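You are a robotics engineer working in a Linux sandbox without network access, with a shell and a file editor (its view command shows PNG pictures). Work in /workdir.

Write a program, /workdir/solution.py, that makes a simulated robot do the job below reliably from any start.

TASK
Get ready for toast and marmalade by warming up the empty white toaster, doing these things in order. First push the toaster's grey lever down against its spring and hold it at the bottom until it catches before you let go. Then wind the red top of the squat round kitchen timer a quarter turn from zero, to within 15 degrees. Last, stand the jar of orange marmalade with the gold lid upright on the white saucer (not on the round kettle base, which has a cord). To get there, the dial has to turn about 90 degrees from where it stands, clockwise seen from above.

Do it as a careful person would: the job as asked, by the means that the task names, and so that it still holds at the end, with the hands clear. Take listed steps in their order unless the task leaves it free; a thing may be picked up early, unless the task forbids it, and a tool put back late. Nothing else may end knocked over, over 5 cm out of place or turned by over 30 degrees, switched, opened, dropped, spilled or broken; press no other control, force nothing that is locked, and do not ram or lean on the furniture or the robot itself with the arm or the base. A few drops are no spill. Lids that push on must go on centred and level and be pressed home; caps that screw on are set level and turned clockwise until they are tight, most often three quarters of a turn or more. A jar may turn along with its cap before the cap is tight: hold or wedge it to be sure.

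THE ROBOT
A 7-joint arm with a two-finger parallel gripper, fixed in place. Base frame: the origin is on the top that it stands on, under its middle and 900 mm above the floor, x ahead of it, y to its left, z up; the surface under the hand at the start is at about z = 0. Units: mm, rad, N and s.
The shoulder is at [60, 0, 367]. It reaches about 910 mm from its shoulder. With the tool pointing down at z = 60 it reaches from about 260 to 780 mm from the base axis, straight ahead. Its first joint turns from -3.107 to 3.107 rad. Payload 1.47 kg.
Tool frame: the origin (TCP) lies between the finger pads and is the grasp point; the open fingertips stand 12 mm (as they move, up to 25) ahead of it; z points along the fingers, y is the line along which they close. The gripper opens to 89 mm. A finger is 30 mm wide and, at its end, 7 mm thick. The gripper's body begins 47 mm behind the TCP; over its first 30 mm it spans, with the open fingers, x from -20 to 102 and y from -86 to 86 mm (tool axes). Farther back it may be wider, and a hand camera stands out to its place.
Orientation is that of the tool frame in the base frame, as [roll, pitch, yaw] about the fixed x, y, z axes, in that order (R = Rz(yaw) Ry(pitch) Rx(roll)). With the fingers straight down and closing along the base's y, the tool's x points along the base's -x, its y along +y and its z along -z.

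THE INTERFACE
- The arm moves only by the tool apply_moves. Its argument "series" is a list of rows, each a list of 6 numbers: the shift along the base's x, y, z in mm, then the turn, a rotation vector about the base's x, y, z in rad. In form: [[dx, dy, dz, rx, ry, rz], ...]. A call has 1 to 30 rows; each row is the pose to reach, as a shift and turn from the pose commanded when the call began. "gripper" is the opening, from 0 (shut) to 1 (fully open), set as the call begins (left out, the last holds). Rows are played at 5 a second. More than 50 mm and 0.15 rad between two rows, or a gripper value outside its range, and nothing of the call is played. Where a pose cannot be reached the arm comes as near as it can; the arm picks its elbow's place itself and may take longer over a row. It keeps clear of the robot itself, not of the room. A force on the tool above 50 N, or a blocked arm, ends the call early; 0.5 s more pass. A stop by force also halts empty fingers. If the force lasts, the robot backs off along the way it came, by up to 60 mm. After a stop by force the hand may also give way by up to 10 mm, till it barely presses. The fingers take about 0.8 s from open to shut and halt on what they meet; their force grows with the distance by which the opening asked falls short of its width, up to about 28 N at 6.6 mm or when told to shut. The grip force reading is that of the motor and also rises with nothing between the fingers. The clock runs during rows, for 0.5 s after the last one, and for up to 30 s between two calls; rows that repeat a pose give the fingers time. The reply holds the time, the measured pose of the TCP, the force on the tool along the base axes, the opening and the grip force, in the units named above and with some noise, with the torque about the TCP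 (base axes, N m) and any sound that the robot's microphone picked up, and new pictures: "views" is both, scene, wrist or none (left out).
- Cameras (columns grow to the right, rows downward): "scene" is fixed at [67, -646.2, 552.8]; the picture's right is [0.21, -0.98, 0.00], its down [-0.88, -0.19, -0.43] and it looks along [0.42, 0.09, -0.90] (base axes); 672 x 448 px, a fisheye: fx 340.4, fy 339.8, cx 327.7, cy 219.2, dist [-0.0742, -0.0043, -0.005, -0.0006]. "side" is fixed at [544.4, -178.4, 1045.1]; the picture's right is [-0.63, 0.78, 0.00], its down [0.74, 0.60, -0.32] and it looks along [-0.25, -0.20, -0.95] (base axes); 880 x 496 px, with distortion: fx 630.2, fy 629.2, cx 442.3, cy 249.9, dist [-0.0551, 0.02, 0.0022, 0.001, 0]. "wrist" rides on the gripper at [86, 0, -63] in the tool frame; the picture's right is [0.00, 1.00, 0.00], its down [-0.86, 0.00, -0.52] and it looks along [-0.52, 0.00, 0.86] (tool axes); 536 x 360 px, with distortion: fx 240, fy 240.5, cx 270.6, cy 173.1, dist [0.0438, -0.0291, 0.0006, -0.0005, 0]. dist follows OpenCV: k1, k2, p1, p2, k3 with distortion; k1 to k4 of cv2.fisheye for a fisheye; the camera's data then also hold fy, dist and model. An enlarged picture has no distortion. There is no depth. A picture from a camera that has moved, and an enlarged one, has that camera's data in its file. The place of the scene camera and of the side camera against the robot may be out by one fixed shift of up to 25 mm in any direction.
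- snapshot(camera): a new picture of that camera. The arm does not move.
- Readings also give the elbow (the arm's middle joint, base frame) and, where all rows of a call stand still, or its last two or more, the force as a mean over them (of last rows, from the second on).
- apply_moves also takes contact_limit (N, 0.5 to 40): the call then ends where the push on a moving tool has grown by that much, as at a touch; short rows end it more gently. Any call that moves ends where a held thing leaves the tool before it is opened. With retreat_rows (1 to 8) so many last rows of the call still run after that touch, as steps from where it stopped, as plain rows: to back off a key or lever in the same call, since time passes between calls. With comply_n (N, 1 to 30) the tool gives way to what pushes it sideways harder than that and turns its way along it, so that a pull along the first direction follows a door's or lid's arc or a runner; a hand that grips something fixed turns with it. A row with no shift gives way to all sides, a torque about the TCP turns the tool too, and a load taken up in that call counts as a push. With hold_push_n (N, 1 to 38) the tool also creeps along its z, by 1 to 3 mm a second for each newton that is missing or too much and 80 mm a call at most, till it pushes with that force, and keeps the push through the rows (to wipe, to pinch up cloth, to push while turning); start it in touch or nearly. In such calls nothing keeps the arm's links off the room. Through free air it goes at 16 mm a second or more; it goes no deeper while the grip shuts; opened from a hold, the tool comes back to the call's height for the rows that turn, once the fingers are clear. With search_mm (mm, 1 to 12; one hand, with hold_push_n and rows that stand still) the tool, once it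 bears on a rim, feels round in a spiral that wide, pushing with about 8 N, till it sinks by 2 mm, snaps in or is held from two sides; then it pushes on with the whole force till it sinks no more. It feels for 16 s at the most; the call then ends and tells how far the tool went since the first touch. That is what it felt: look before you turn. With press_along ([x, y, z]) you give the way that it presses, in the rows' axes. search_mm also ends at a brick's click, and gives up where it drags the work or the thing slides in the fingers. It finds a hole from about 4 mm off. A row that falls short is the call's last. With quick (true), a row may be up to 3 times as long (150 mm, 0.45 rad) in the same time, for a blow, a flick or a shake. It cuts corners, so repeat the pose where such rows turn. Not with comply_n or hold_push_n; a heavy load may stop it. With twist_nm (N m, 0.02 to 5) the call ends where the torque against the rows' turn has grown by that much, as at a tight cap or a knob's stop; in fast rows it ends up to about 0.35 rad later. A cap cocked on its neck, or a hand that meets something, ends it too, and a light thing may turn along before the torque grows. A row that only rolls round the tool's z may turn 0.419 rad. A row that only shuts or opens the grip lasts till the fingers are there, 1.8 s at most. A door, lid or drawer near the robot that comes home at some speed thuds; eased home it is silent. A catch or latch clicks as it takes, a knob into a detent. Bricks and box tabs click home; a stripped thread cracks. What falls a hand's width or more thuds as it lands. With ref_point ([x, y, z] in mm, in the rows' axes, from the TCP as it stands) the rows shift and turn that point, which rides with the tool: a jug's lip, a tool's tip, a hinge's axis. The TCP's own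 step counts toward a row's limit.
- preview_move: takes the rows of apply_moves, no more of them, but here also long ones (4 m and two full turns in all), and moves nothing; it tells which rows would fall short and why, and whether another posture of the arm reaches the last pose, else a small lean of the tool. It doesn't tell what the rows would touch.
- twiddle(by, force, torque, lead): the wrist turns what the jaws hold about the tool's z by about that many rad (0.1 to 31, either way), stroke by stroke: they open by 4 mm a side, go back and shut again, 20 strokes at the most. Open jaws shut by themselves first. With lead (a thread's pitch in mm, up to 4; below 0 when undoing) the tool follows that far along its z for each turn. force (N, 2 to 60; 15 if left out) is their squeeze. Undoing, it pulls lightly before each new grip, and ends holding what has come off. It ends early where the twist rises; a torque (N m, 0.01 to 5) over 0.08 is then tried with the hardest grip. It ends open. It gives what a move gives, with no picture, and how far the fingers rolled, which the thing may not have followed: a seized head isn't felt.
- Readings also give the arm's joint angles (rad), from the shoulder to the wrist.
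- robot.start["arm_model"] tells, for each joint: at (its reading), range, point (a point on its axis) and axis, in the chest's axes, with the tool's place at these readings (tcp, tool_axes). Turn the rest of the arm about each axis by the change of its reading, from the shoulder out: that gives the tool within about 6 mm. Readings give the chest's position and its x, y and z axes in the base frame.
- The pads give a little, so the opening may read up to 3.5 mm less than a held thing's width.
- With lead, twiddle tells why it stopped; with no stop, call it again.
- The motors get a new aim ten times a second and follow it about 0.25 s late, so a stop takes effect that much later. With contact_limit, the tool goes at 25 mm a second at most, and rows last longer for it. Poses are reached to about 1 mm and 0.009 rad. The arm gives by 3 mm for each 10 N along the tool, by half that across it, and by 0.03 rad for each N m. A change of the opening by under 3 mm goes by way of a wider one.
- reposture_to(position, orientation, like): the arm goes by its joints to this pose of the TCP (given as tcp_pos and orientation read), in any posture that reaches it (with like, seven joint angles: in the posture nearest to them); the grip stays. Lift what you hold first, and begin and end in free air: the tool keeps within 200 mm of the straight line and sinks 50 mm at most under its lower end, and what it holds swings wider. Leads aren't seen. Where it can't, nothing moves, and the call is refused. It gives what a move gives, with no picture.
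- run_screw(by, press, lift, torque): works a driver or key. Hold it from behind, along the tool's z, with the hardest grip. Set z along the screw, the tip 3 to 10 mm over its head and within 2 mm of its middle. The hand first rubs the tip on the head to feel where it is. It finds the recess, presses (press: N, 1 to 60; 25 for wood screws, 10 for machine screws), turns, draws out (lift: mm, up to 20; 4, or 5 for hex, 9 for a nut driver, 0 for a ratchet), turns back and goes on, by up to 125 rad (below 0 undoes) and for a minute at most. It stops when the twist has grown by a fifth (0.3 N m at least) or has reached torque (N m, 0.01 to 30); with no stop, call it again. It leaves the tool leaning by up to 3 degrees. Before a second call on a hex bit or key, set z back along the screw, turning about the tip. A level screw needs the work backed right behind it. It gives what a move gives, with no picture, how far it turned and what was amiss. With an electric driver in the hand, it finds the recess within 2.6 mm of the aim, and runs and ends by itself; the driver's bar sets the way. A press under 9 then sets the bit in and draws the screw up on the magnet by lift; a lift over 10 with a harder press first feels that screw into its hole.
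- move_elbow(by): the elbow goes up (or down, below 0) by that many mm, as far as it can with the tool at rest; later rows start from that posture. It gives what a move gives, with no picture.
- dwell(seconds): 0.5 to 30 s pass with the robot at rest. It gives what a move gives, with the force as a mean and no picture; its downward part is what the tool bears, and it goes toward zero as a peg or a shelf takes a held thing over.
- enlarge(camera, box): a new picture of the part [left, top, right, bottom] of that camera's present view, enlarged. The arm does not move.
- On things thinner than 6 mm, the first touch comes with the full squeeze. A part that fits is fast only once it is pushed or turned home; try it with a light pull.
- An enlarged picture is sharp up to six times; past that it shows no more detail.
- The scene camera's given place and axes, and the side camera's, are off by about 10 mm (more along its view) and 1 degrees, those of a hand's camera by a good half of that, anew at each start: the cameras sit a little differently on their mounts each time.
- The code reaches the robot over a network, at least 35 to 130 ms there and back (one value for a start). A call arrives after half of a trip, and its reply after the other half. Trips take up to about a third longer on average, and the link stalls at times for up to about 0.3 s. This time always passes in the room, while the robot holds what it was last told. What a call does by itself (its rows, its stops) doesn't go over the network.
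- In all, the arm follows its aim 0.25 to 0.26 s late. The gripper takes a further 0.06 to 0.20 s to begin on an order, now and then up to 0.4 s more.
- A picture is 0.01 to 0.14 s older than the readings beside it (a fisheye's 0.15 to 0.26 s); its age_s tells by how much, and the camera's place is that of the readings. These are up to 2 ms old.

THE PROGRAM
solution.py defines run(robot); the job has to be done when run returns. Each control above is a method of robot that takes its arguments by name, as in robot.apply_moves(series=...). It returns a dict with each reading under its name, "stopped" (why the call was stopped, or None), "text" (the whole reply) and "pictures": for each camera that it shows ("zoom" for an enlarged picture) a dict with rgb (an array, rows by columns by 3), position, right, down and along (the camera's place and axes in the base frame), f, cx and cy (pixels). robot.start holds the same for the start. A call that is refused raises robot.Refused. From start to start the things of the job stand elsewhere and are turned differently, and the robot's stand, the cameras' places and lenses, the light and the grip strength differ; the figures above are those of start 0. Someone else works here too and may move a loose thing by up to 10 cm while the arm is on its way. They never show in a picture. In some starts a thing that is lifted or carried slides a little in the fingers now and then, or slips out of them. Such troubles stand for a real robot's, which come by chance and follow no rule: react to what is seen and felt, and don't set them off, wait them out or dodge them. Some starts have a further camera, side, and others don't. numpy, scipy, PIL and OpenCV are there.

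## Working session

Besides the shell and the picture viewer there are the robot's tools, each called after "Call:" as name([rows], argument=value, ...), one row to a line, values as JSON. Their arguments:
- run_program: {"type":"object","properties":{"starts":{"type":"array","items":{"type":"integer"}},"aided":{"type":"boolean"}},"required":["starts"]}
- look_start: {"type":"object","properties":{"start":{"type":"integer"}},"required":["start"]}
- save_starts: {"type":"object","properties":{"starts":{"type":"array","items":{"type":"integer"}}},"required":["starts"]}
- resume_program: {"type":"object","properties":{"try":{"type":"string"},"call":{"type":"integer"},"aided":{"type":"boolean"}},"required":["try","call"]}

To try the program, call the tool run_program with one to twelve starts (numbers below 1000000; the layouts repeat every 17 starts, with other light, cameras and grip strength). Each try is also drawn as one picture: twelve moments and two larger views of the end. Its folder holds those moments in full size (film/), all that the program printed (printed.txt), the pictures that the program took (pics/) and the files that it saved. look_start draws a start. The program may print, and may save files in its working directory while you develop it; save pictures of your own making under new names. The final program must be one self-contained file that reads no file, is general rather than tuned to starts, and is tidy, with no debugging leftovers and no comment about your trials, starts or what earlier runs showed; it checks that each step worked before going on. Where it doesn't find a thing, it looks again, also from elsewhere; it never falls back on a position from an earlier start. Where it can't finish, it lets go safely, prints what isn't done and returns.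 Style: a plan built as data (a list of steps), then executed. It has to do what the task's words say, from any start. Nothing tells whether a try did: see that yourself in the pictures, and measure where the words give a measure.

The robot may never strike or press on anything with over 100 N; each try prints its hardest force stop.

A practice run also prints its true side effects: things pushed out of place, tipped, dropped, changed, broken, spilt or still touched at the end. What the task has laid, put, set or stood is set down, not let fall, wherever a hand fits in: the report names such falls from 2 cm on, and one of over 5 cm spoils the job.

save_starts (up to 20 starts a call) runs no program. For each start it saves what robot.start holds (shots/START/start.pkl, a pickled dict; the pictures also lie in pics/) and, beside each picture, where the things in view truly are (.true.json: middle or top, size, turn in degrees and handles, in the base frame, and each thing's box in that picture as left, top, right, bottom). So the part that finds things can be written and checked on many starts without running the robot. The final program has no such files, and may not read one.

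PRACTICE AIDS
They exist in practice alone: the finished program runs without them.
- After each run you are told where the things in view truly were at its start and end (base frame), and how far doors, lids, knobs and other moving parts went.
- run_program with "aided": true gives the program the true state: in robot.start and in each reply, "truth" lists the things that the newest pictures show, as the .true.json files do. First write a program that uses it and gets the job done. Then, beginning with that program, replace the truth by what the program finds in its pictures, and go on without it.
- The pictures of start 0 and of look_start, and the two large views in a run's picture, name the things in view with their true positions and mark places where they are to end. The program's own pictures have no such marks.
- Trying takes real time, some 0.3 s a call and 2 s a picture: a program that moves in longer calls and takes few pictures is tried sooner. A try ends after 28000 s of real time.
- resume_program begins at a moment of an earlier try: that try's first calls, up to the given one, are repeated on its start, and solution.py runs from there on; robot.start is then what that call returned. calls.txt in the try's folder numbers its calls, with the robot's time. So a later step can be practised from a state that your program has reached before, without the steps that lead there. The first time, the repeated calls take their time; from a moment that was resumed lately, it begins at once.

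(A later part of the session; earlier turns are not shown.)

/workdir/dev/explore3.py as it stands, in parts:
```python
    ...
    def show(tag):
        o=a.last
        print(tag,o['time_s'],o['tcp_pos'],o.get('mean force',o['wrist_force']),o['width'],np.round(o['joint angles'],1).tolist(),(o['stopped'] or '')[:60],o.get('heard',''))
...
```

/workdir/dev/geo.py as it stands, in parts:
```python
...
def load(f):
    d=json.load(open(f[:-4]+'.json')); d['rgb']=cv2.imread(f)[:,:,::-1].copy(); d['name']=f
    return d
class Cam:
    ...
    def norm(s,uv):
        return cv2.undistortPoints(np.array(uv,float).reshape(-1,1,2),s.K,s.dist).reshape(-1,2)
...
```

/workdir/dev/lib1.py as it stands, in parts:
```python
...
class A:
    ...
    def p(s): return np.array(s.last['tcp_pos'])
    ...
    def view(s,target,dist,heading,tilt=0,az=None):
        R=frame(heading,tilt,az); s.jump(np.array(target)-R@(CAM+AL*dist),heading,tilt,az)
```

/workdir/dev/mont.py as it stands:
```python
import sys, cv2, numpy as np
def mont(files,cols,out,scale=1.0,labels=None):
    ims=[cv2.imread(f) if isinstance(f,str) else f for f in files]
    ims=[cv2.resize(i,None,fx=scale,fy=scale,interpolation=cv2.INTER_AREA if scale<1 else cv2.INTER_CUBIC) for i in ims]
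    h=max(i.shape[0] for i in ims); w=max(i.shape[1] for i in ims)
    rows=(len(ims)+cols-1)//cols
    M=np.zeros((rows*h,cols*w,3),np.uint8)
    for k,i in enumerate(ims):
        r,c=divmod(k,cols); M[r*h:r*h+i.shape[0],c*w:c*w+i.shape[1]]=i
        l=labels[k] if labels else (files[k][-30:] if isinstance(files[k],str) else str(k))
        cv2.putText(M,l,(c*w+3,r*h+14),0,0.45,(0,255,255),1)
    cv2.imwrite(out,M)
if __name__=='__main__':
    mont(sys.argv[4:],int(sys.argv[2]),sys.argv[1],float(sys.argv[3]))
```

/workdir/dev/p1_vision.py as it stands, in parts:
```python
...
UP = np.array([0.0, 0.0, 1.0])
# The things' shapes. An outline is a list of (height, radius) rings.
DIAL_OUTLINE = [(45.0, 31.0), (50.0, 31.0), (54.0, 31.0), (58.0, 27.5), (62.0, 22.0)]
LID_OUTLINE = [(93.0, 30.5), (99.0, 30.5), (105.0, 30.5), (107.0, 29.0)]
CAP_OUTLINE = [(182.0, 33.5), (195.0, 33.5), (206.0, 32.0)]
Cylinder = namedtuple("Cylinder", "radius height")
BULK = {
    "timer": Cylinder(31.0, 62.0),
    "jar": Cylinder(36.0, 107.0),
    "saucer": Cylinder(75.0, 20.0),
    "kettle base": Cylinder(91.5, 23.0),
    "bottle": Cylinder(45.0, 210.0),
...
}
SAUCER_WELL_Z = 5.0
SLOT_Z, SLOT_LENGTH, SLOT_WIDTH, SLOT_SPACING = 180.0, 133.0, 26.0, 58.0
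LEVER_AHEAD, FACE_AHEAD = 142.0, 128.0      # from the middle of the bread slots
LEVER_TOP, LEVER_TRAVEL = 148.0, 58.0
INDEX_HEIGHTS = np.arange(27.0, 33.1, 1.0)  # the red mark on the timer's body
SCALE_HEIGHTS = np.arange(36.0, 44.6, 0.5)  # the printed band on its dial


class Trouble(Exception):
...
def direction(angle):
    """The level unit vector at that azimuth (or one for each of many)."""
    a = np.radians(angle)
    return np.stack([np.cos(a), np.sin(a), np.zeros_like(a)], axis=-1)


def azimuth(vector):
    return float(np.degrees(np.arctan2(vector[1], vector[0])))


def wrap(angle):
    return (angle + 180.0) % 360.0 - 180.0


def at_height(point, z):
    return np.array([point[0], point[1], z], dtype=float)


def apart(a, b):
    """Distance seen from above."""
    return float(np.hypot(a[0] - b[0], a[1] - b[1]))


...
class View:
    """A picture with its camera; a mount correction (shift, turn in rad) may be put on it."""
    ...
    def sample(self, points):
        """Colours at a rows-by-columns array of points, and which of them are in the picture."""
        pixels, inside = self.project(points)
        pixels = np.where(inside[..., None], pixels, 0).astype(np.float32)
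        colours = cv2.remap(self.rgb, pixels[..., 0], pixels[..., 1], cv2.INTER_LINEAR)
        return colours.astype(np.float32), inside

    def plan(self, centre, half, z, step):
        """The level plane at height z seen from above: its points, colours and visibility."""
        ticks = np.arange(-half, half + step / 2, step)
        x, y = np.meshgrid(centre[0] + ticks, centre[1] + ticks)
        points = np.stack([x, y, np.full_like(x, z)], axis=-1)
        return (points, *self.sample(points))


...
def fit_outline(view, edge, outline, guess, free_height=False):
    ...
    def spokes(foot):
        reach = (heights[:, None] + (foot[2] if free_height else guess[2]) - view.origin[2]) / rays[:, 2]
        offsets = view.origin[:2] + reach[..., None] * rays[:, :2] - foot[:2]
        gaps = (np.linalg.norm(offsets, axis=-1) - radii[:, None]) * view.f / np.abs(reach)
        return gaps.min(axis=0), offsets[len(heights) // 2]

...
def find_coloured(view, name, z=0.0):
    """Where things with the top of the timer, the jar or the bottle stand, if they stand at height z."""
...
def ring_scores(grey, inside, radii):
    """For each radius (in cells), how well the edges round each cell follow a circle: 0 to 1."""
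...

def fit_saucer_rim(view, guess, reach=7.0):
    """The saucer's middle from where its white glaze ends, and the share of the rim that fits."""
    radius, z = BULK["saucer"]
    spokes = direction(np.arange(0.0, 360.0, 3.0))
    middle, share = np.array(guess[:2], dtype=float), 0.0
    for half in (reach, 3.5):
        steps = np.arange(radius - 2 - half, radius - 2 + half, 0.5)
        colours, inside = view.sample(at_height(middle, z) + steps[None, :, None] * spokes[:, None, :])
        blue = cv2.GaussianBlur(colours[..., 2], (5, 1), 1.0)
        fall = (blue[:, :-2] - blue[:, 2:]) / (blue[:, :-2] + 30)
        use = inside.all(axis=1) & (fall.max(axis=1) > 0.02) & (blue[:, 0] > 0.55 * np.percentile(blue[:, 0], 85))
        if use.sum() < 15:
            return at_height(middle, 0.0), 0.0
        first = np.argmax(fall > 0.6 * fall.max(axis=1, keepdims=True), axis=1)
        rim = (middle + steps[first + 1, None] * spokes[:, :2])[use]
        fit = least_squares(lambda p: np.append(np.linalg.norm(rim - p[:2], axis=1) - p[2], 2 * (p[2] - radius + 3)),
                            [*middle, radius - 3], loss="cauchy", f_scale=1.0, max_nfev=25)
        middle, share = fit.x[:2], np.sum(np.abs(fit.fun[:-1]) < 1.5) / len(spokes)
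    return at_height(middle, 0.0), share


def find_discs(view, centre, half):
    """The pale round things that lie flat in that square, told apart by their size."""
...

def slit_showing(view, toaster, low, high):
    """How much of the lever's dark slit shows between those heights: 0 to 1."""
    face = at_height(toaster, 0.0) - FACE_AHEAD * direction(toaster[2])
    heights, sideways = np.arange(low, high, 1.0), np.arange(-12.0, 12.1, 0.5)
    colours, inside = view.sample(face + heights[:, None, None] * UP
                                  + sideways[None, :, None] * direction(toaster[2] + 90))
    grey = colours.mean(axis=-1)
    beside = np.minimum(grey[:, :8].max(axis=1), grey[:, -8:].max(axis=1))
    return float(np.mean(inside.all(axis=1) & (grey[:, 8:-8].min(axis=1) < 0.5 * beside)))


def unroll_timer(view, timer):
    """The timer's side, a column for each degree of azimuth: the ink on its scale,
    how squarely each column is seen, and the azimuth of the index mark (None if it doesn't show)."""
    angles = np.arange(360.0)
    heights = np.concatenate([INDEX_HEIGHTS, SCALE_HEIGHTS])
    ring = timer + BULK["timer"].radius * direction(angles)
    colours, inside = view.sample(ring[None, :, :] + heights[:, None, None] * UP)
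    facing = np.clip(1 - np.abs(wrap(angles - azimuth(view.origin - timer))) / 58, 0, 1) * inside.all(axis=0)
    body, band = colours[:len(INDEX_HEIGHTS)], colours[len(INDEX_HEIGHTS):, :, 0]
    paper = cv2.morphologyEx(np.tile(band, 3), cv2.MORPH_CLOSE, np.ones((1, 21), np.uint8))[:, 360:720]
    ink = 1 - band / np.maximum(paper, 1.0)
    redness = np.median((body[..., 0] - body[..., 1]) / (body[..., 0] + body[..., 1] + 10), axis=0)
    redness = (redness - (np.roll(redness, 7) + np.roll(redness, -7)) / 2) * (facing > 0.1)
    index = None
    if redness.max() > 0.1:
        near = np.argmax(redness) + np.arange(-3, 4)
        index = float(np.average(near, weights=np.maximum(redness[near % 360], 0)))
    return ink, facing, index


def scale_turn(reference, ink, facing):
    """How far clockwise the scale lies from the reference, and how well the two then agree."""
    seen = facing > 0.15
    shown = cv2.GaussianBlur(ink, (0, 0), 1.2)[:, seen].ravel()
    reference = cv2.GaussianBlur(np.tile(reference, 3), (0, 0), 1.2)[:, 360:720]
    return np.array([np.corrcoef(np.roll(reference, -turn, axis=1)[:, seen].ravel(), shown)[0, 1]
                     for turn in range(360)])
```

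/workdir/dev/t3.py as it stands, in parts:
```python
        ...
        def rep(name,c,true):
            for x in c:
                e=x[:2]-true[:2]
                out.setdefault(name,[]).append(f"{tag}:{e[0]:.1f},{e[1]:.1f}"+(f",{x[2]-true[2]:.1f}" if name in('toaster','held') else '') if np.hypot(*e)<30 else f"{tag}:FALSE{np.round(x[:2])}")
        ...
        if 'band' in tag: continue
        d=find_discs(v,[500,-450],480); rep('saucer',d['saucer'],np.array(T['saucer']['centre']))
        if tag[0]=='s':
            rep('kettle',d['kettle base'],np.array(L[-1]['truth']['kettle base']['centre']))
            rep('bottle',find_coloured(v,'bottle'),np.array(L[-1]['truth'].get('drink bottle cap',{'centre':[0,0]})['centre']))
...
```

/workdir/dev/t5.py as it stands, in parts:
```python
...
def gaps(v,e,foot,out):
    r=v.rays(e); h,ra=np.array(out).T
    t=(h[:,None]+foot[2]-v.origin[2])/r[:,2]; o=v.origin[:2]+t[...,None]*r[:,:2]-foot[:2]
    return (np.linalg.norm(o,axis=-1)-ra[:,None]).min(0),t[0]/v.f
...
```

View /workdir/dev/m.png

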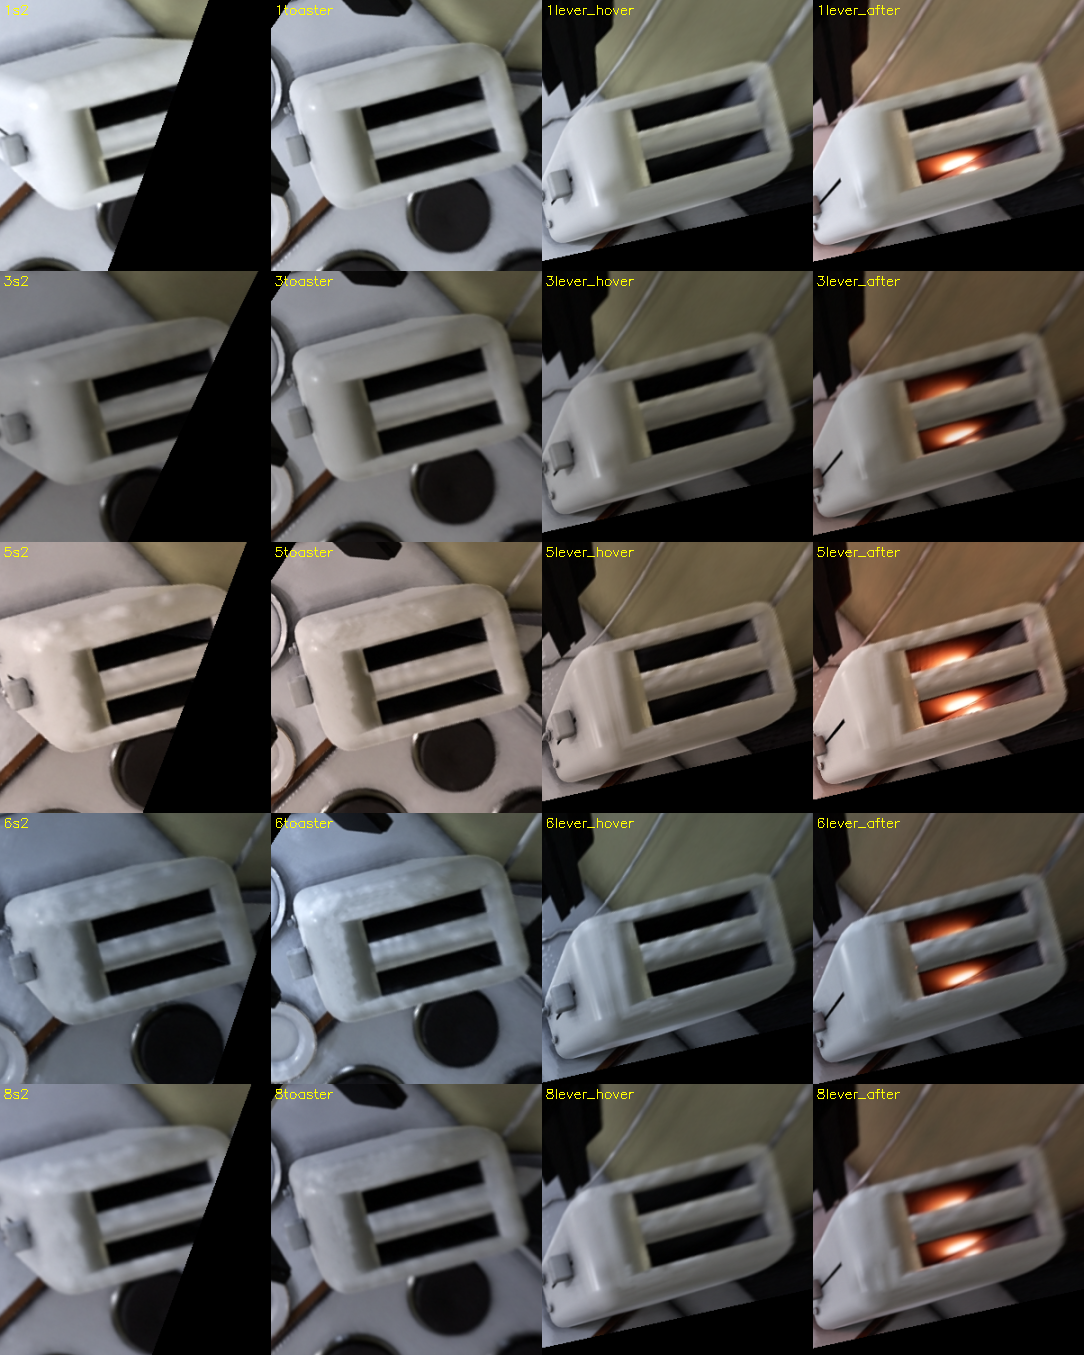

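View /workdir/dev/m1.png

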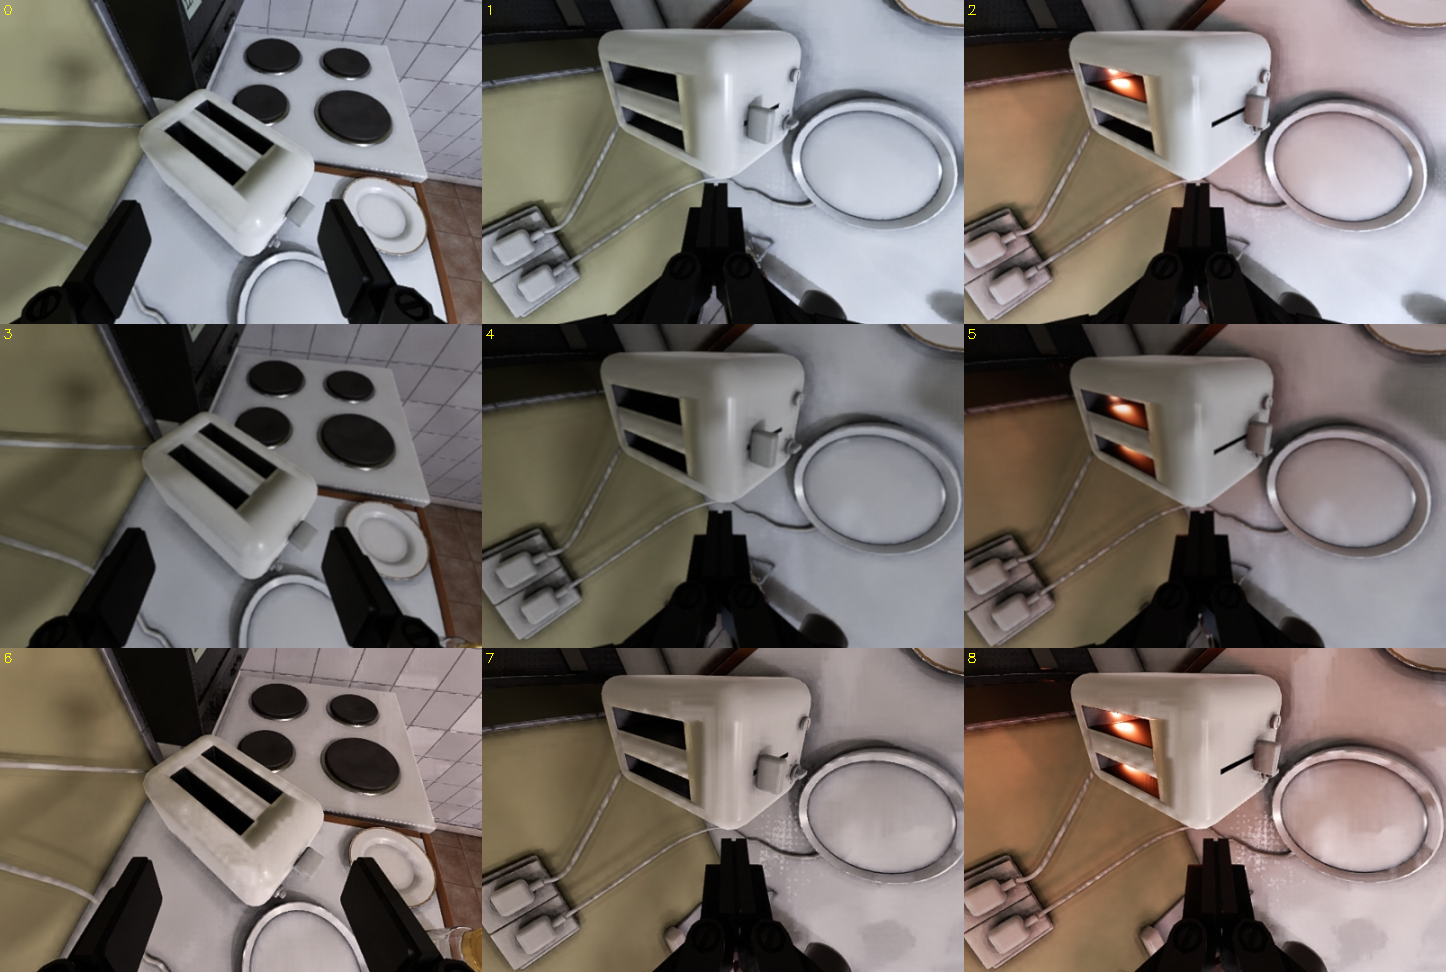

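```bash
cd /workdir/dev; cat > t9.py <<'E'
import pickle,glob,time,sys
from p1_vision import *
np.set_printoptions(precision=1,suppress=True,linewidth=220)
for z in (174,177,180):
  print('z',z)
  for t in ['s2','toaster','lever_hover']:
    for s in '13568':
        L=pickle.load(open(f'../runs/005_start{s}/log.pkl','rb')); m=pickle.load(open(f'../runs/005_start{s}/mount.pkl','rb'))
        l=[l for l in L if l['tag']==t][0]; v=View(l['pic'],m)
        if t=='s2' and s!='6': continue
        h=np.array(l['truth']['toaster lever']['handles'][0]); U,Vv=direction(15)[:2],direction(105)[:2]
        step=1.5
        points,colours,inside=v.plan(h+140*direction(15),200,z,step)
        grey = np.where(inside, colours.mean(axis=-1), 0).astype(np.uint8)
        around = cv2.morphologyEx(grey, cv2.MORPH_CLOSE, np.ones((31, 31), np.uint8))
        dark = ((grey < 0.55 * around) & (around > 30) & inside).astype(np.uint8)
        dark = cv2.morphologyEx(dark, cv2.MORPH_OPEN, np.ones((5, 5), np.uint8))
        count, labels, stats, _ = cv2.connectedComponentsWithStats(dark); o=[]
        for label in range(1,count):
            if stats[label,4]*step**2>1500:
                cells = points[labels == label][:, :2]
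                spread, axes = np.linalg.eigh(np.cov(cells.T)); w,ln=np.sqrt(12*spread); c=cells.mean(0)-h[:2]
                if ln>90 and w<45:o.append(np.array([c@U,c@Vv,ln,w,(azimuth(axes[:,1])+90)%180-90]))
        print('  ',t,s,*o)
E
python3 t9.py
```

```text
z 174
   s2 6
   toaster 1 [-37.2 -83.5 133.7  16.4  44.5] [149.  -33.3 140.1  28.2  15. ]
   toaster 3 [-40.9 -89.6 147.   19.2  45.1]
   toaster 5 [-40.3 -86.8 146.2  20.3  43.6]
   toaster 6
   toaster 8 [-35.7 -81.9 128.1  16.6  44.3]
   lever_hover 1 [152.9 -29.2 138.9  28.2  15.1] [150.6  31.8 136.1  27.2  15.1]
   lever_hover 3 [154.2 -29.5 139.9  28.4  15.2] [151.7  31.5 136.6  27.6  14.8]
   lever_hover 5 [156.1 -29.4 141.3  28.9  15. ] [153.9  32.1 139.7  28.3  14.6]
   lever_hover 6 [154.1 -29.1 141.3  29.2  14.9] [152.3  32.5 138.7  29.1  14.5]
   lever_hover 8 [151.8 -29.2 137.7  28.3  14.9] [149.9  32.2 135.4  28.1  15.1]
z 177
   s2 6
   toaster 1 [-37.5 -81.2 132.6  16.4  44.4] [147.2 -31.5 138.4  27.8  15. ]
   toaster 3 [-40.6 -86.9 145.4  19.   44.9]
   toaster 5 [-40.6 -84.7 145.1  20.5  43.4] [ 286.8 -111.2   90.9   26.3  -49.7]
   toaster 6
   toaster 8 [-35.5 -79.4 128.2  16.4  44.3]
   lever_hover 1 [147.5 -30.5 136.2  27.6  15. ] [145.4  29.3 133.4  26.6  15. ]
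   lever_hover 3 [149.  -30.7 137.   27.9  15.2] [146.2  29.  133.9  27.1  14.8]
   lever_hover 5 [151.  -30.6 138.6  28.4  15.1] [148.5  29.7 136.6  27.7  14.6]
   lever_hover 6 [148.8 -30.1 137.7  29.6  14.6] [147.7  29.8 135.9  28.5  14.6]
   lever_hover 8 [146.8 -30.4 134.9  27.8  15. ] [145.   29.8 133.   27.5  15.1]
z 180
   s2 6
   toaster 1 [-36.7 -78.4 132.1  16.3  44.4] [ 281.6 -113.4   92.8   23.4  -53.5]
   toaster 3 [-39.8 -84.  144.8  18.9  44.8]
   toaster 5 [-41.1 -82.7 143.8  20.6  43.4] [ 284.6 -110.8   94.9   25.7  -49.5]
   toaster 6
   toaster 8 [-36.1 -77.3 127.8  16.3  44.2]
   lever_hover 1 [142.1 -31.6 134.   27.1  15. ] [140.1  26.8 130.2  26.   15. ]
   lever_hover 3 [143.5 -31.9 134.2  27.4  15.3] [141.   26.5 131.1  26.5  14.9]
   lever_hover 5 [146.  -31.7 135.6  27.7  15.1] [143.4  27.3 133.8  27.1  14.6]
   lever_hover 6 [143.8 -31.4 134.4  29.3  14.6] [142.6  27.2 132.9  27.9  14.5]
   lever_hover 8 [141.8 -31.5 132.2  27.3  15. ] [140.   27.4 130.2  27.   15. ]
```

```bash
cd /workdir/dev; python3 - <<'E'
import re
s=open('p1_vision.py').read()
s=s.replace('''DIAL_OUTLINE = [(45.0, 31.0), (50.0, 31.0), (54.0, 31.0), (58.0, 27.5), (62.0, 22.0)]
LID_OUTLINE = [(93.0, 30.5), (99.0, 30.5), (105.0, 30.5), (107.0, 29.0)]''','''DIAL_OUTLINE = [(48.5, 31.2), (53.0, 30.4), (57.5, 27.2), (62.0, 21.5)]
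LID_OUTLINE = [(95.0, 27.0), (102.0, 28.3), (107.0, 29.3)]''')
s=s.replace('''SAUCER_WELL_Z = 5.0
SLOT_Z, SLOT_LENGTH, SLOT_WIDTH, SLOT_SPACING = 180.0, 133.0, 26.0, 58.0
LEVER_AHEAD, FACE_AHEAD = 142.0, 128.0 ''','''SAUCER_RIM, SAUCER_WELL = Cylinder(72.0, 17.0), Cylinder(40.0, 5.0)
KETTLE_RINGS = (76.0, 90.0)
SLOT_Z, SLOT_LENGTH, SLOT_WIDTH, SLOT_SPACING = 177.0, 137.0, 28.0, 60.0
LEVER_AHEAD, FACE_AHEAD = 147.5, 133.5 ''')
s=s.replace('''        return gaps.min(axis=0), offsets[len(heights) // 2]''','''        return gaps.min(axis=0) + EDGE_INSET, offsets[len(heights) // 2]''')
s=s.replace('''SCALE_HEIGHTS = np.arange(36.0, 44.6, 0.5)  # the printed band on its dial
''','''SCALE_HEIGHTS = np.arange(36.0, 44.6, 0.5)  # the printed band on its dial
EDGE_INSET = 1.4                            # pixels by which a colour patch ends short of its rim
''')
a=s.index('def fit_saucer_rim'); b=s.index('def slit_showing')
s=s[:a]+'''def fit_saucer_rim(view, guess):
    """The saucer's middle from where its white glaze ends, and the share of the rim that fits."""
    radius, z = SAUCER_RIM
    spokes = direction(np.arange(0.0, 360.0, 3.0))
    middle, share = np.array(guess[:2], dtype=float), 0.0
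    for half in (7.0, 3.5):
        steps = np.arange(radius + 1 - half, radius + 1 + half, 0.5)
        colours, inside = view.sample(at_height(middle, z) + steps[None, :, None] * spokes[:, None, :])
        blue = cv2.GaussianBlur(colours[..., 2], (5, 1), 1.0)
        fall = (blue[:, :-2] - blue[:, 2:]) / (blue[:, :-2] + 30)
        use = inside.all(axis=1) & (fall.max(axis=1) > 0.02) & (blue[:, 0] > 0.55 * np.percentile(blue[:, 0], 85))
        if use.sum() < 15:
            return at_height(middle, 0.0), 0.0
        first = np.argmax(fall > 0.6 * fall.max(axis=1, keepdims=True), axis=1)
        rim = (middle + steps[first + 1, None] * spokes[:, :2])[use]
        fit = least_squares(lambda p: np.append(np.linalg.norm(rim - p[:2], axis=1) - p[2], 2 * (p[2] - radius)),
                            [*middle, radius], loss="cauchy", f_scale=1.0, max_nfev=25)
        middle, share = fit.x[:2], np.sum(np.abs(fit.fun[:-1]) < 1.5) / len(spokes)
    return at_height(middle, 0.0), share


def find_disc(view, name, centre, half):
    """The saucers (a rim round a well) or the kettle bases (two rims round a flat) in that square."""
    step = 2.0
    points, colours, inside = view.plan(centre, half, SAUCER_RIM.height, step)
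    grey = colours.mean(axis=-1)
    radii = [SAUCER_WELL.radius, *([SAUCER_RIM.radius] if name == "saucer" else KETTLE_RINGS)]
    well, *rims = ring_scores(grey, inside, np.array(radii) / step)
    well = cv2.dilate(well, np.ones((7, 7), np.uint8))
    score = np.mean(rims, axis=0) * ((well > 0.33) if name == "saucer" else (well < 0.25))
    pale = cv2.blur(grey * inside, (25, 25)) > 0.4 * np.percentile(grey * inside, 98)
    peaks = pale & (score > 0.4) & (score >= cv2.dilate(score, np.ones((41, 41), np.uint8)))
    found = [at_height(point, 0.0) for point in points[peaks][np.argsort(-score[peaks])][:3]]
    if name == "saucer":
        found = [middle for middle, share in (fit_saucer_rim(view, point) for point in found) if share >= 0.4]
    return found


def find_toasters(view, centre, half):
    """Pairs of dark bread slots in that square, as (x, y, azimuth from the lever's end to the far end)."""
    step = 1.5
    points, colours, inside = view.plan(centre, half, SLOT_Z, step)
    grey = np.where(inside, colours.mean(axis=-1), 0).astype(np.uint8)
    around = cv2.morphologyEx(grey, cv2.MORPH_CLOSE, np.ones((31, 31), np.uint8))
    for darkness in (0.5, 0.35, 0.2):
        dark = ((grey < darkness * around) & (around > 30) & inside).astype(np.uint8)
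        dark = cv2.morphologyEx(dark, cv2.MORPH_OPEN, np.ones((5, 5), np.uint8))
        count, labels, stats, _ = cv2.connectedComponentsWithStats(dark)
        slots = []
        for label in range(1, count):
            if 0.6 < stats[label, cv2.CC_STAT_AREA] * step ** 2 / (SLOT_LENGTH * SLOT_WIDTH) < 1.5:
                cells = points[labels == label][:, :2]
                spread, axes = np.linalg.eigh(np.cov(cells.T))
                width, length = np.sqrt(12 * spread)
                if abs(length - SLOT_LENGTH) < 12 and abs(width - SLOT_WIDTH) < 7:
                    slots.append((cells.mean(axis=0), axes[:, 1]))
        for (a, along_a), (b, along_b) in combinations(slots, 2):
            middle = (a + b) / 2
            along = along_a + along_b * np.sign(along_a @ along_b)
            along *= np.sign(along @ middle) / np.linalg.norm(along)
            if abs(along_a @ along_b) > 0.99 and abs(apart(a, b) - SLOT_SPACING) < 7 and abs((a - b) @ along) < 10:
                return [np.array([*middle, azimuth(along)])]
    return []


'''+s[b:]
open('p1_vision.py','w').write(s)
s=open('t3.py').read()
s=s.replace("d=find_discs(v,[500,-450],480); rep('saucer',d['saucer']","rep('saucer',find_disc(v,'saucer',[500,-450],480)").replace("d['kettle base']","find_disc(v,'kettle base',[500,-450],480)")
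open('t3.py','w').write(s)
E
time python3 t3.py
```

```text
../runs/005_start1/log.pkl
 mount [ 5.3  2.  -2.8 -0.3  0.4  2.3] [ 3.3  4.6 -2.   0.5  0.9  2.1] [ 5.1  1.7 -1.7 -0.2  0.4  2.5] 1.3
   timer s1:-0.8,-1.7 s3:-0.9,-1.2 timer:-1.7,-1.6 band:-1.5,-1.9 timer:-1.1,-1.4 band:-1.5,-1.5 timer:-1.7,-1.8 band:-1.7,-1.3 timer:-1.9,-1.6 band:-1.5,-1.4 timer_hover:-1.1,-1.7 timer_near:-1.9,-1.3 timer_turned:-0.7,-0.3 timer_after:-1.1,-0.9 band_after:-1.3,-0.4
   jar s1:-1.1,-1.6 timer:-3.2,4.4 timer:-5.5,3.8 jar_hover:-1.2,-1.0 jar_near:-1.5,-1.0 jar_done:-0.3,-1.6
   kettle s1:2.0,-1.0 s2:2.0,-1.0 s2:FALSE[ 588. -666.] saucer:FALSE[ 582. -690.]
   saucer s2:-0.1,-0.3 saucer:-0.7,-0.3 toaster:-0.5,-0.4 jar_hover:-4.7,1.6 jar_short:-1.8,-0.4 jar_done:-1.6,-0.3
   toaster toaster:-0.2,-1.0,-0.1 lever_hover:-1.9,-1.6,0.2 lever_near:-1.1,-0.5,-0.1
   held jar_held:-1.2,-1.4,-1.3 jar_lifted:-0.9,-0.8,-1.7
../runs/005_start3/log.pkl
 mount [ 4.   0.  -3.  -3.1 -0.9  1.7] [ 1.4 -0.6  4.  -2.6  0.5  3.1] [ 2.9  0.7 -2.6 -2.9 -0.5  1.6] 1.0
   timer s1:-0.2,-1.9 s3:0.8,-1.2 timer:0.7,-1.9 band:1.0,-2.1 timer:-0.1,-1.4 band:-0.4,-1.6 timer:0.0,-0.5 band:-0.1,0.1 timer:1.6,-0.7 band:1.8,-0.7 timer_hover:-0.2,-1.8 timer_near:-0.3,-1.3 timer_turned:1.0,1.0 timer_after:0.2,0.1 band_after:0.3,0.6
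   jar s1:-0.9,-0.7 s2:2.0,-2.4 saucer:1.7,-1.2 jar_hover:-0.2,-0.7 jar_near:-0.3,-0.7 jar_done:1.3,-1.7
   saucer s1:-0.3,-1.4 s2:1.0,-1.6 saucer:-0.3,-1.4 toaster:1.0,-1.5 jar_hover:-0.8,-0.8 jar_near:-1.4,-0.6 jar_held:-1.5,-0.7 jar_lifted:-1.5,-0.5 jar_short:-1.0,-0.6 jar_done:-0.3,-1.1
   kettle s1:4.0,-2.0 s2:4.0,-2.0 s2:FALSE[ 548. -650.] saucer:FALSE[ 548. -656.]
   toaster toaster:2.0,-1.8,-0.0 lever_hover:0.2,-1.0,0.0 lever_near:0.1,-0.6,0.0
   held jar_held:0.4,-0.8,-1.0 jar_lifted:-0.4,-1.2,-1.1 jar_short:0.4,-0.5,-1.0 jar_over:0.3,-0.4,-0.6 jar_down:0.5,-0.8,-0.9
../runs/005_start5/log.pkl
 mount [-3.7 -0.8  4.6 -1.9  0.4 -1. ] [-1.9 -2.4  2.2 -2.6 -0.6 -1.1] [-3.7 -0.7  4.6 -1.9  0.4 -1. ] 1.3
   timer s1:0.4,-1.4 timer:0.0,-0.6 band:0.4,-1.1 timer:0.3,-1.0 band:-0.1,-1.0 timer:-0.2,-0.8 band:-0.2,-0.4 timer:0.1,-0.7 band:0.5,-0.6 timer_hover:0.2,-1.0 timer_near:0.4,0.1 timer_turned:1.3,-1.6 timer_after:0.3,-0.8 band_after:0.9,-1.0 jar_hover:0.1,-1.1
   jar s1:0.9,-0.7 s2:1.8,0.5 saucer:2.3,-0.4 timer:0.4,3.7 timer:-0.7,-1.6 timer:-2.7,1.2 timer_hover:-1.2,-1.1 timer_after:-2.3,2.4 jar_hover:0.8,-0.8 jar_near:1.1,-0.7 jar_done:1.2,-1.8
   saucer s1:1.1,-0.7 s2:1.7,-0.4 saucer:1.2,-1.3 toaster:1.1,-0.1 jar_hover:0.6,-1.4 jar_near:0.7,-1.0 jar_held:0.5,-0.9 jar_lifted:0.3,-1.3 jar_short:0.8,-1.1 jar_done:1.0,-1.1
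   kettle s1:4.0,0.0 s2:2.0,0.0 s2:FALSE[ 538. -658.] saucer:FALSE[ 562. -636.]
   toaster toaster:2.3,-0.3,-0.1 lever_hover:2.5,0.2,-0.0 lever_near:4.4,1.7,0.1
   held jar_held:0.5,-1.2,0.3 jar_lifted:0.6,-1.3,0.3 jar_short:0.6,-0.7,0.5 jar_over:1.0,-1.2,0.6 jar_down:0.8,-0.3,0.6
../runs/005_start6/log.pkl
 mount [-3.7 -6.8 -7.4 -4.2  0.4  1. ] [ -0.1 -11.7 -17.2  -7.1  -1.    0.6] [-3.7 -7.1 -7.  -4.2  0.4  1.2] 1.1
   timer s1:-0.0,-1.0 s2:FALSE[474.  85.] s2:FALSE[517.  30.] s3:-0.5,-0.2 timer:-1.3,-0.6 band:-1.2,-0.9 timer:-0.6,-0.4 band:-0.8,-0.6 timer:-0.2,-1.5 band:-0.4,-1.0 timer:-1.2,-1.4 band:-0.8,-1.2 timer_hover:-0.5,-0.4 timer_near:-1.0,-0.3 timer_after:-0.3,-1.5 band_after:-0.5,-1.0
   jar s1:-0.4,-1.1 s2:1.1,-1.7 timer:-6.8,4.4 jar_hover:-0.3,-0.9 jar_near:-0.3,-1.0 jar_done:1.5,-1.7
   saucer s1:-0.6,-0.3 s2:-0.1,0.8 saucer:-0.2,-0.3 toaster:0.2,0.7 timer:-4.3,5.2 jar_hover:-0.6,0.2 jar_near:-1.2,0.4 jar_held:-1.0,-0.0 jar_lifted:-1.1,-0.1 jar_short:-0.5,-0.2 jar_done:0.1,-0.3
   kettle s1:3.0,-4.0 s2:1.0,-2.0 s2:FALSE[ 538. -636.] saucer:FALSE[ 538. -638.]
   toaster s2:1.2,-0.1,-0.1 toaster:1.5,-0.6,-0.1 lever_hover:0.9,0.1,-0.1 lever_near:0.9,2.9,-0.6
   held jar_held:0.1,-1.2,-0.6 jar_lifted:0.2,-1.0,-0.3 jar_short:-0.0,-1.2,-0.2 jar_over:0.4,-0.7,-0.0 jar_down:-0.2,-0.8,0.1
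../runs/005_start8/log.pkl
 mount [  0.8   2.6 -10.6  -2.    1.1   0.1] [-1.8  4.5  6.5  0.3  2.1  1.7] [  0.7   2.7 -10.6  -2.    1.1   0.1] 0.9
   timer s1:-1.8,-0.8 s2:-1.5,-0.8 s3:-0.5,-0.2 timer:-1.4,0.4 band:-1.1,0.0 timer:-1.2,-0.7 band:-1.7,-0.9 timer:-2.6,-0.7 band:-2.6,-0.1 timer:-2.4,0.3 band:-1.8,0.3 timer_hover:-1.0,-0.9 timer_near:-1.7,-1.0 timer_after:-1.5,-0.4 band_after:-1.7,0.3
   jar s1:-2.9,-0.7 s2:-0.9,-0.7 saucer:-0.3,-1.0 timer:-3.7,6.8 jar_hover:-2.0,-1.7 jar_near:-1.5,-1.7 jar_done:-1.3,-0.8
   saucer s1:-2.3,0.4 s2:-0.9,0.8 saucer:-1.3,-0.4 toaster:-1.0,-0.6 jar_hover:-2.7,0.2 jar_near:-4.9,1.4 jar_held:-2.6,-0.2 jar_lifted:-3.0,-0.4 jar_short:-2.4,-0.4 jar_done:-17.8,14.2
   kettle s1:2.0,-2.0 s2:2.0,-2.0 s2:FALSE[ 550. -652.] saucer:FALSE[ 546. -656.]
   toaster toaster:-0.7,-0.7,-0.2 lever_hover:-1.8,-1.0,0.0 lever_near:-2.1,-0.6,-0.1
   held jar_held:-1.4,-0.8,-1.6 jar_lifted:-1.6,-1.5,-2.1 jar_short:-1.4,-1.2,-1.8 jar_over:-1.4,-0.9,-2.7 jar_down:-0.9,-1.2,-2.4
real	0m25.337s
user	0m28.499s
sys	0m1.739s
```

```bash
cd /workdir/dev; cat > t10.py <<'E'
import pickle,glob,time,sys
from p1_vision import *
from mont import mont
ims=[];lab=[]
for s in '13568':
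    L=pickle.load(open(f'../runs/005_start{s}/log.pkl','rb')); m=pickle.load(open(f'../runs/005_start{s}/mount.pkl','rb'))
    H=np.arange(52,20,-.25); A=np.arange(0,360,.25)
    for tags in(('band',),('band_after',),('timer_turned',)):
        acc=np.zeros((len(H),len(A),3)); W=np.zeros(len(A))+1e-6
        for l in L:
            if l['tag'] in tags:
                v=View(l['pic'],m); c=find_coloured(v,'timer')
                if not c: continue
                c=c[0]
                col,ins=v.sample(c+31*direction(A)[None]+H[:,None,None]*UP)
                w=np.clip(1-abs(wrap(A-azimuth(v.origin-c)))/60,0,1)**4
                acc+=col*w[None,:,None]; W+=w; yaw=l['truth']['kitchen timer']['yaw']; now=l['truth']['dial']['now']
                ink,facing,idx=unroll_timer(v,c); print(s,l['tag'],round(azimuth(v.origin-c))%360,idx,(yaw-90)%360,now)
        im=(acc/W[None,:,None]).astype(np.uint8)[:,:,::-1].copy(); cv2.circle(im,(int((yaw-90)%360*4),120),3,(0,255,0),-1)
        ims.append(im); lab.append(s+tags[0])
mont(ims[:12],1,'m.png',1,lab)
E
python3 t10.py
```

```text
1 band 75 None 206.0 0.0
1 band 345 None 206.0 0.0
1 band 256 205.4282704083895 206.0 0.0
1 band 165 205.98771386170085 206.0 0.0
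1 band_after 252 201.56124529625677 201.0 87.4
1 timer_turned 254 None 201.0 88.0
3 band 56 None 4.0 0.0
3 band 326 4.567865001721721 4.0 0.0
3 band 235 265.3735484923011 4.0 0.0
3 band 145 None 4.0 0.0
3 band_after 233 262.16893538213435 4.0 91.5
3 timer_turned 234 None 4.0 91.9
5 band 75 None 144.0 0.0
5 band 345 None 144.0 0.0
5 band 255 None 144.0 0.0
5 band 165 143.5975975131465 144.0 0.0
5 band_after 136 141.80510035512685 142.0 89.8
5 timer_turned 138 142.12179130270226 142.0 90.2
6 band 80 None 201.0 0.0
6 band 350 None 201.0 0.0
6 band 260 None 201.0 0.0
6 band 171 201.25989828996669 201.0 0.0
6 band_after 261 None 200.0 91.5
8 band 71 None 211.0 0.0
8 band 342 None 211.0 0.0
8 band 253 210.94855147447134 211.0 0.0
8 band 162 210.7272783971941 211.0 0.0
8 band_after 250 209.86126336174908 210.0 90.6
```

View /workdir/dev/m.png

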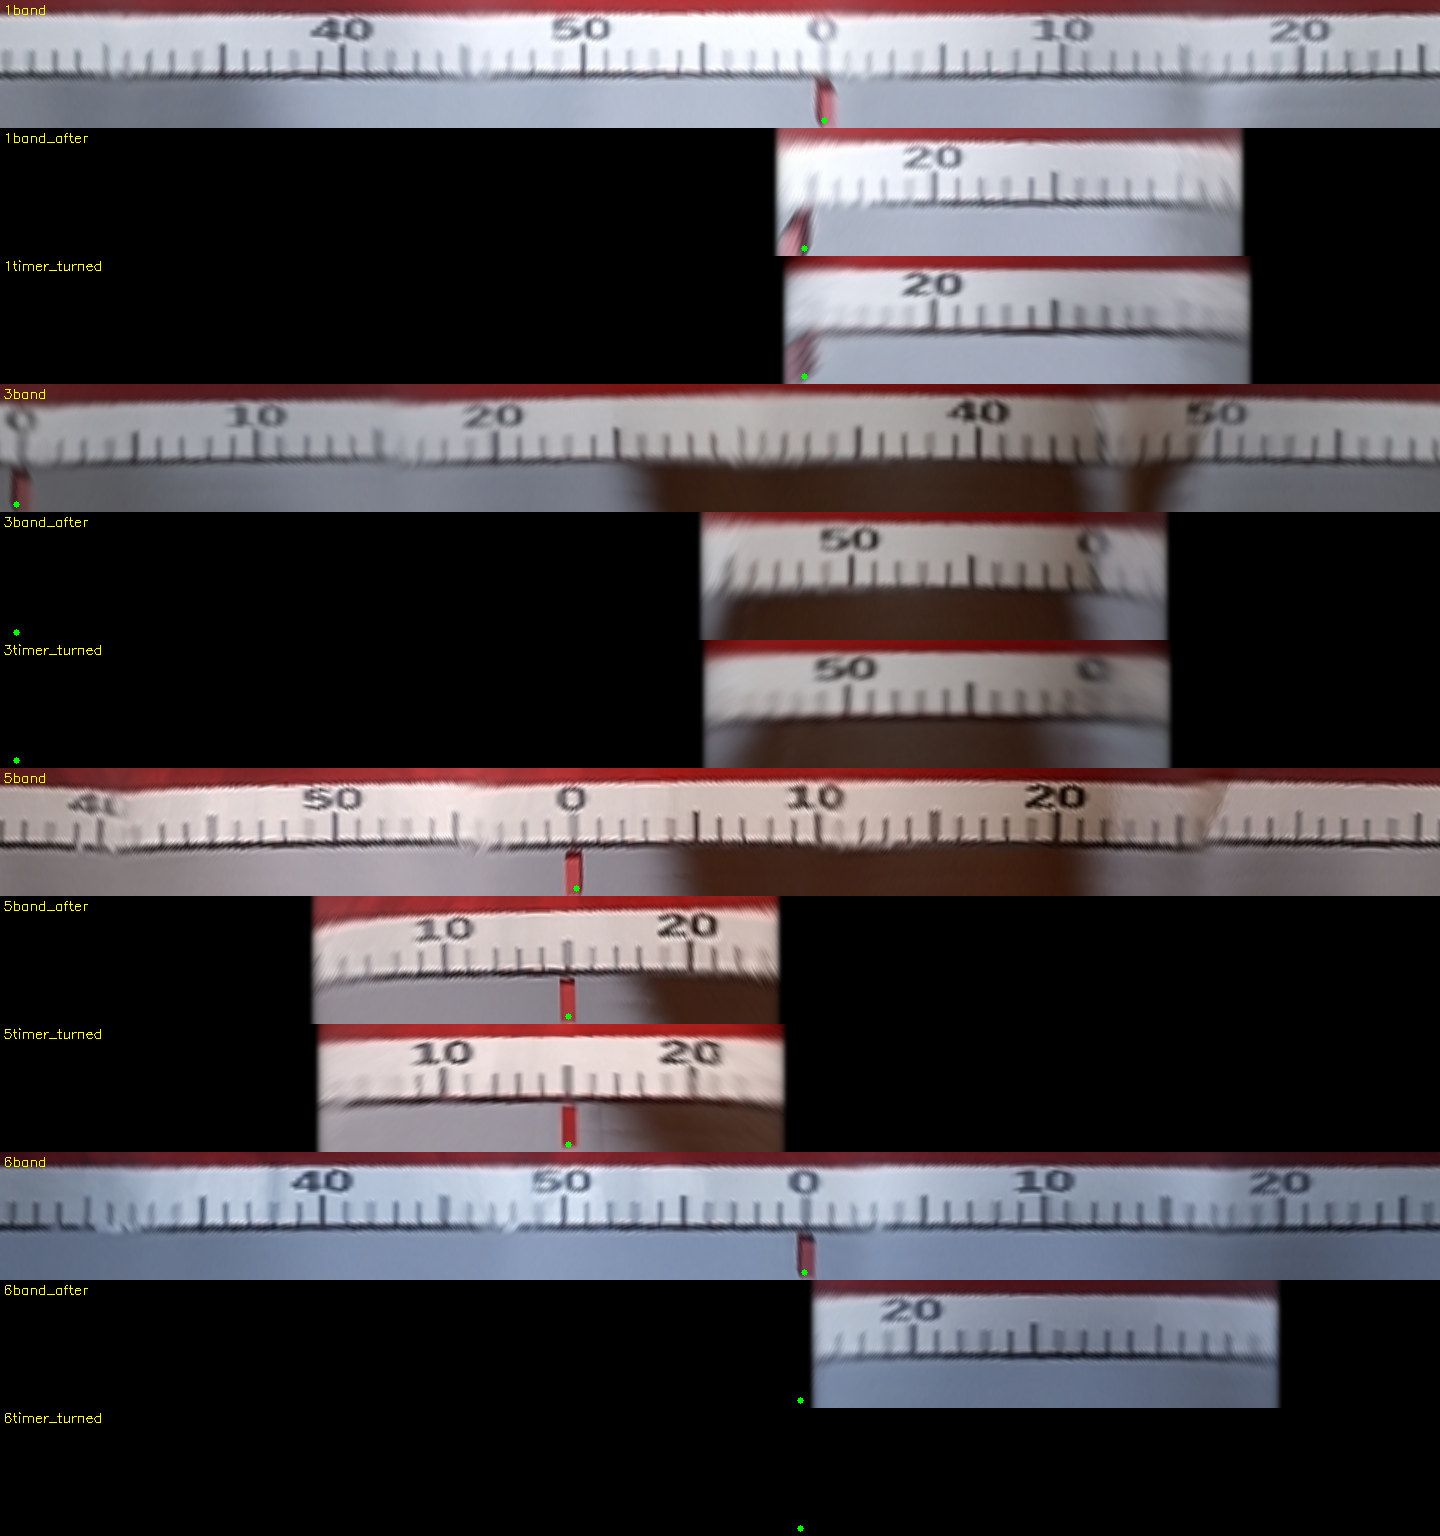

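```bash
cd /workdir/dev; python3 - <<'E'
s=open('p1_vision.py').read()
s=s.replace("INDEX_HEIGHTS = np.arange(27.0, 33.1, 1.0) ","INDEX_HEIGHTS = np.arange(24.0, 31.1, 1.0) ").replace("SCALE_HEIGHTS = np.arange(36.0, 44.6, 0.5)","SCALE_HEIGHTS = np.arange(36.0, 47.1, 0.5)")
a=s.index('def unroll_timer')
s=s[:a]+'''def unroll_timer(view, timer):
    """The timer's side, a column for each degree of azimuth: the ink on its scale,
    how squarely each column is seen, and how much each looks like the red index mark."""
    angles = np.arange(360.0)
    heights = np.concatenate([INDEX_HEIGHTS, SCALE_HEIGHTS])
    ring = timer + BULK["timer"].radius * direction(angles)
    colours, inside = view.sample(ring[None, :, :] + heights[:, None, None] * UP)
    facing = np.clip(1 - np.abs(wrap(angles - azimuth(view.origin - timer))) / 58, 0, 1) * inside.all(axis=0)
    body, band = colours[:len(INDEX_HEIGHTS)], colours[len(INDEX_HEIGHTS):, :, 0]
    paper = cv2.morphologyEx(np.tile(band, 3), cv2.MORPH_CLOSE, np.ones((1, 21), np.uint8))[:, 360:720]
    redness = np.median((body[..., 0] - body[..., 1]) / (body[..., 0] + body[..., 1] + 10), axis=0)
    mark = (redness - np.maximum(np.roll(redness, 7), np.roll(redness, -7))) * (facing > 0.1)
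    return 1 - band / np.maximum(paper, 1.0), facing, mark


def index_azimuth(mark):
    """Where the index mark is, or None if it doesn't show."""
    if mark.max() < 0.06:
        return None
    near = np.argmax(mark) + np.arange(-3, 4)
    return float(np.average(near, weights=np.maximum(mark[near % 360], 0)))


def scale_turn(reference, ink, facing):
    """How far clockwise the scale lies from the reference, and how well the two then agree."""
    seen = facing > 0.15
    shown = cv2.GaussianBlur(ink, (0, 0), 1.0)[:, seen].ravel()
    reference = cv2.GaussianBlur(np.tile(reference, 3), (0, 0), 1.0)[:, 360:720]
    return np.array([np.corrcoef(np.roll(reference, -turn, axis=1)[:, seen].ravel(), shown)[0, 1]
                     for turn in range(360)])
'''
open('p1_vision.py','w').write(s)
E
cat > t10.py <<'E'
import pickle,glob,time,sys
from p1_vision import *
np.set_printoptions(precision=2,suppress=True)
for s in '13568':
    L=pickle.load(open(f'../runs/005_start{s}/log.pkl','rb')); m=pickle.load(open(f'../runs/005_start{s}/mount.pkl','rb'))
    U=[]
    for l in L:
        if l['tag']=='band':
            v=View(l['pic'],m); U.append(unroll_timer(v,find_coloured(v,'timer')[0])); y0=l['truth']['kitchen timer']['yaw']
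    ink,fac,mark=map(np.array,zip(*U)); w=fac**3+1e-9
    ref=(ink*w[:,None]).sum(0)/w.sum(0); print(s,'marks',mark.max(1),index_azimuth(mark.max(0)),(y0-90)%360)
    for l in L:
        if l['tag'] in('band_after','timer_turned','timer_after','timer_hover','timer_near'):
            v=View(l['pic'],m); c=find_coloured(v,'timer')
            if not c: continue
            i,f,mk=unroll_timer(v,c[0]); t=time.process_time(); sc=scale_turn(ref,i,f); dt=time.process_time()-t
            b=sc.argmax(); o=np.where(abs(wrap(np.arange(360)-b))>10,sc,0)
            y=l['truth']['kitchen timer']['yaw']
            print('  ',l['tag'],b,round(sc[b],2),'next',o.argmax(),round(o.max(),2),'idx',index_azimuth(mk),round(mk.max(),2),'true',l['truth']['dial']['now']+y0-y,(y-90)%360,round(dt,2))
E
python3 t10.py
```

```text
1 marks [0.   0.   0.23 0.31] 205.971989102734 206.0
   timer_hover 179 0.74 next 359 0.69 idx None 0.0 true 0.0 206.0 0.01
   timer_near 0 0.88 next 180 0.77 idx None 0.0 true 0.0 206.0 0.01
   timer_turned 92 0.91 next 272 0.77 idx None 0.04 true 93.0 201.0 0.01
   timer_after 271 0.7 next 91 0.67 idx None 0.05 true 92.4 201.0 0.01
   band_after 92 0.94 next 272 0.8 idx 201.39759106891125 0.21 true 92.4 201.0 0.01
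3 marks [0.12 0.28 0.02 0.02] 4.979926607250518 4.0
   timer_hover 0 0.59 next 120 0.56 idx None 0.04 true 0.0 4.0 0.01
   timer_near 0 0.79 next 120 0.72 idx 5.182889805900707 0.18 true 0.0 4.0 0.01
   timer_turned 92 0.81 next 212 0.78 idx None 0.03 true 91.9 4.0 0.01
   timer_after 212 0.72 next 153 0.61 idx None 0.02 true 91.5 4.0 0.01
   band_after 92 0.81 next 212 0.72 idx None 0.02 true 91.5 4.0 0.01
5 marks [0.   0.   0.03 0.4 ] 143.60061052534908 144.0
   timer_hover 1 0.77 next 181 0.75 idx None 0.04 true 0.0 144.0 0.01
   timer_near 0 0.87 next 300 0.8 idx None 0.03 true 0.0 144.0 0.01
   timer_turned 92 0.82 next 32 0.74 idx 142.1546192339034 0.53 true 92.2 142.0 0.01
   timer_after 271 0.78 next 93 0.74 idx 141.97608524834794 0.29 true 91.8 142.0 0.01
   band_after 92 0.87 next 32 0.79 idx 141.82885549279573 0.44 true 91.8 142.0 0.01
6 marks [0.   0.01 0.   0.35] 201.4651727533338 201.0
   timer_hover 0 0.72 next 120 0.54 idx None 0.01 true 0.0 201.0 0.02
   timer_near 0 0.9 next 120 0.65 idx None 0.0 true 0.0 201.0 0.01
   timer_after 91 0.62 next 212 0.57 idx None 0.01 true 92.6 200.0 0.02
   band_after 92 0.97 next 272 0.67 idx None 0.0 true 92.5 200.0 0.01
8 marks [0.   0.01 0.26 0.24] 210.95936939389284 211.0
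   timer_hover 0 0.7 next 178 0.69 idx None 0.01 true 0.0 211.0 0.01
   timer_near 0 0.87 next 179 0.83 idx None 0.01 true 0.0 211.0 0.01
   timer_after 91 0.65 next 269 0.63 idx 209.225448099501 0.07 true 91.6 210.0 0.01
   band_after 92 0.95 next 271 0.85 idx 209.3870550767905 0.28 true 91.6 210.0 0.01
```

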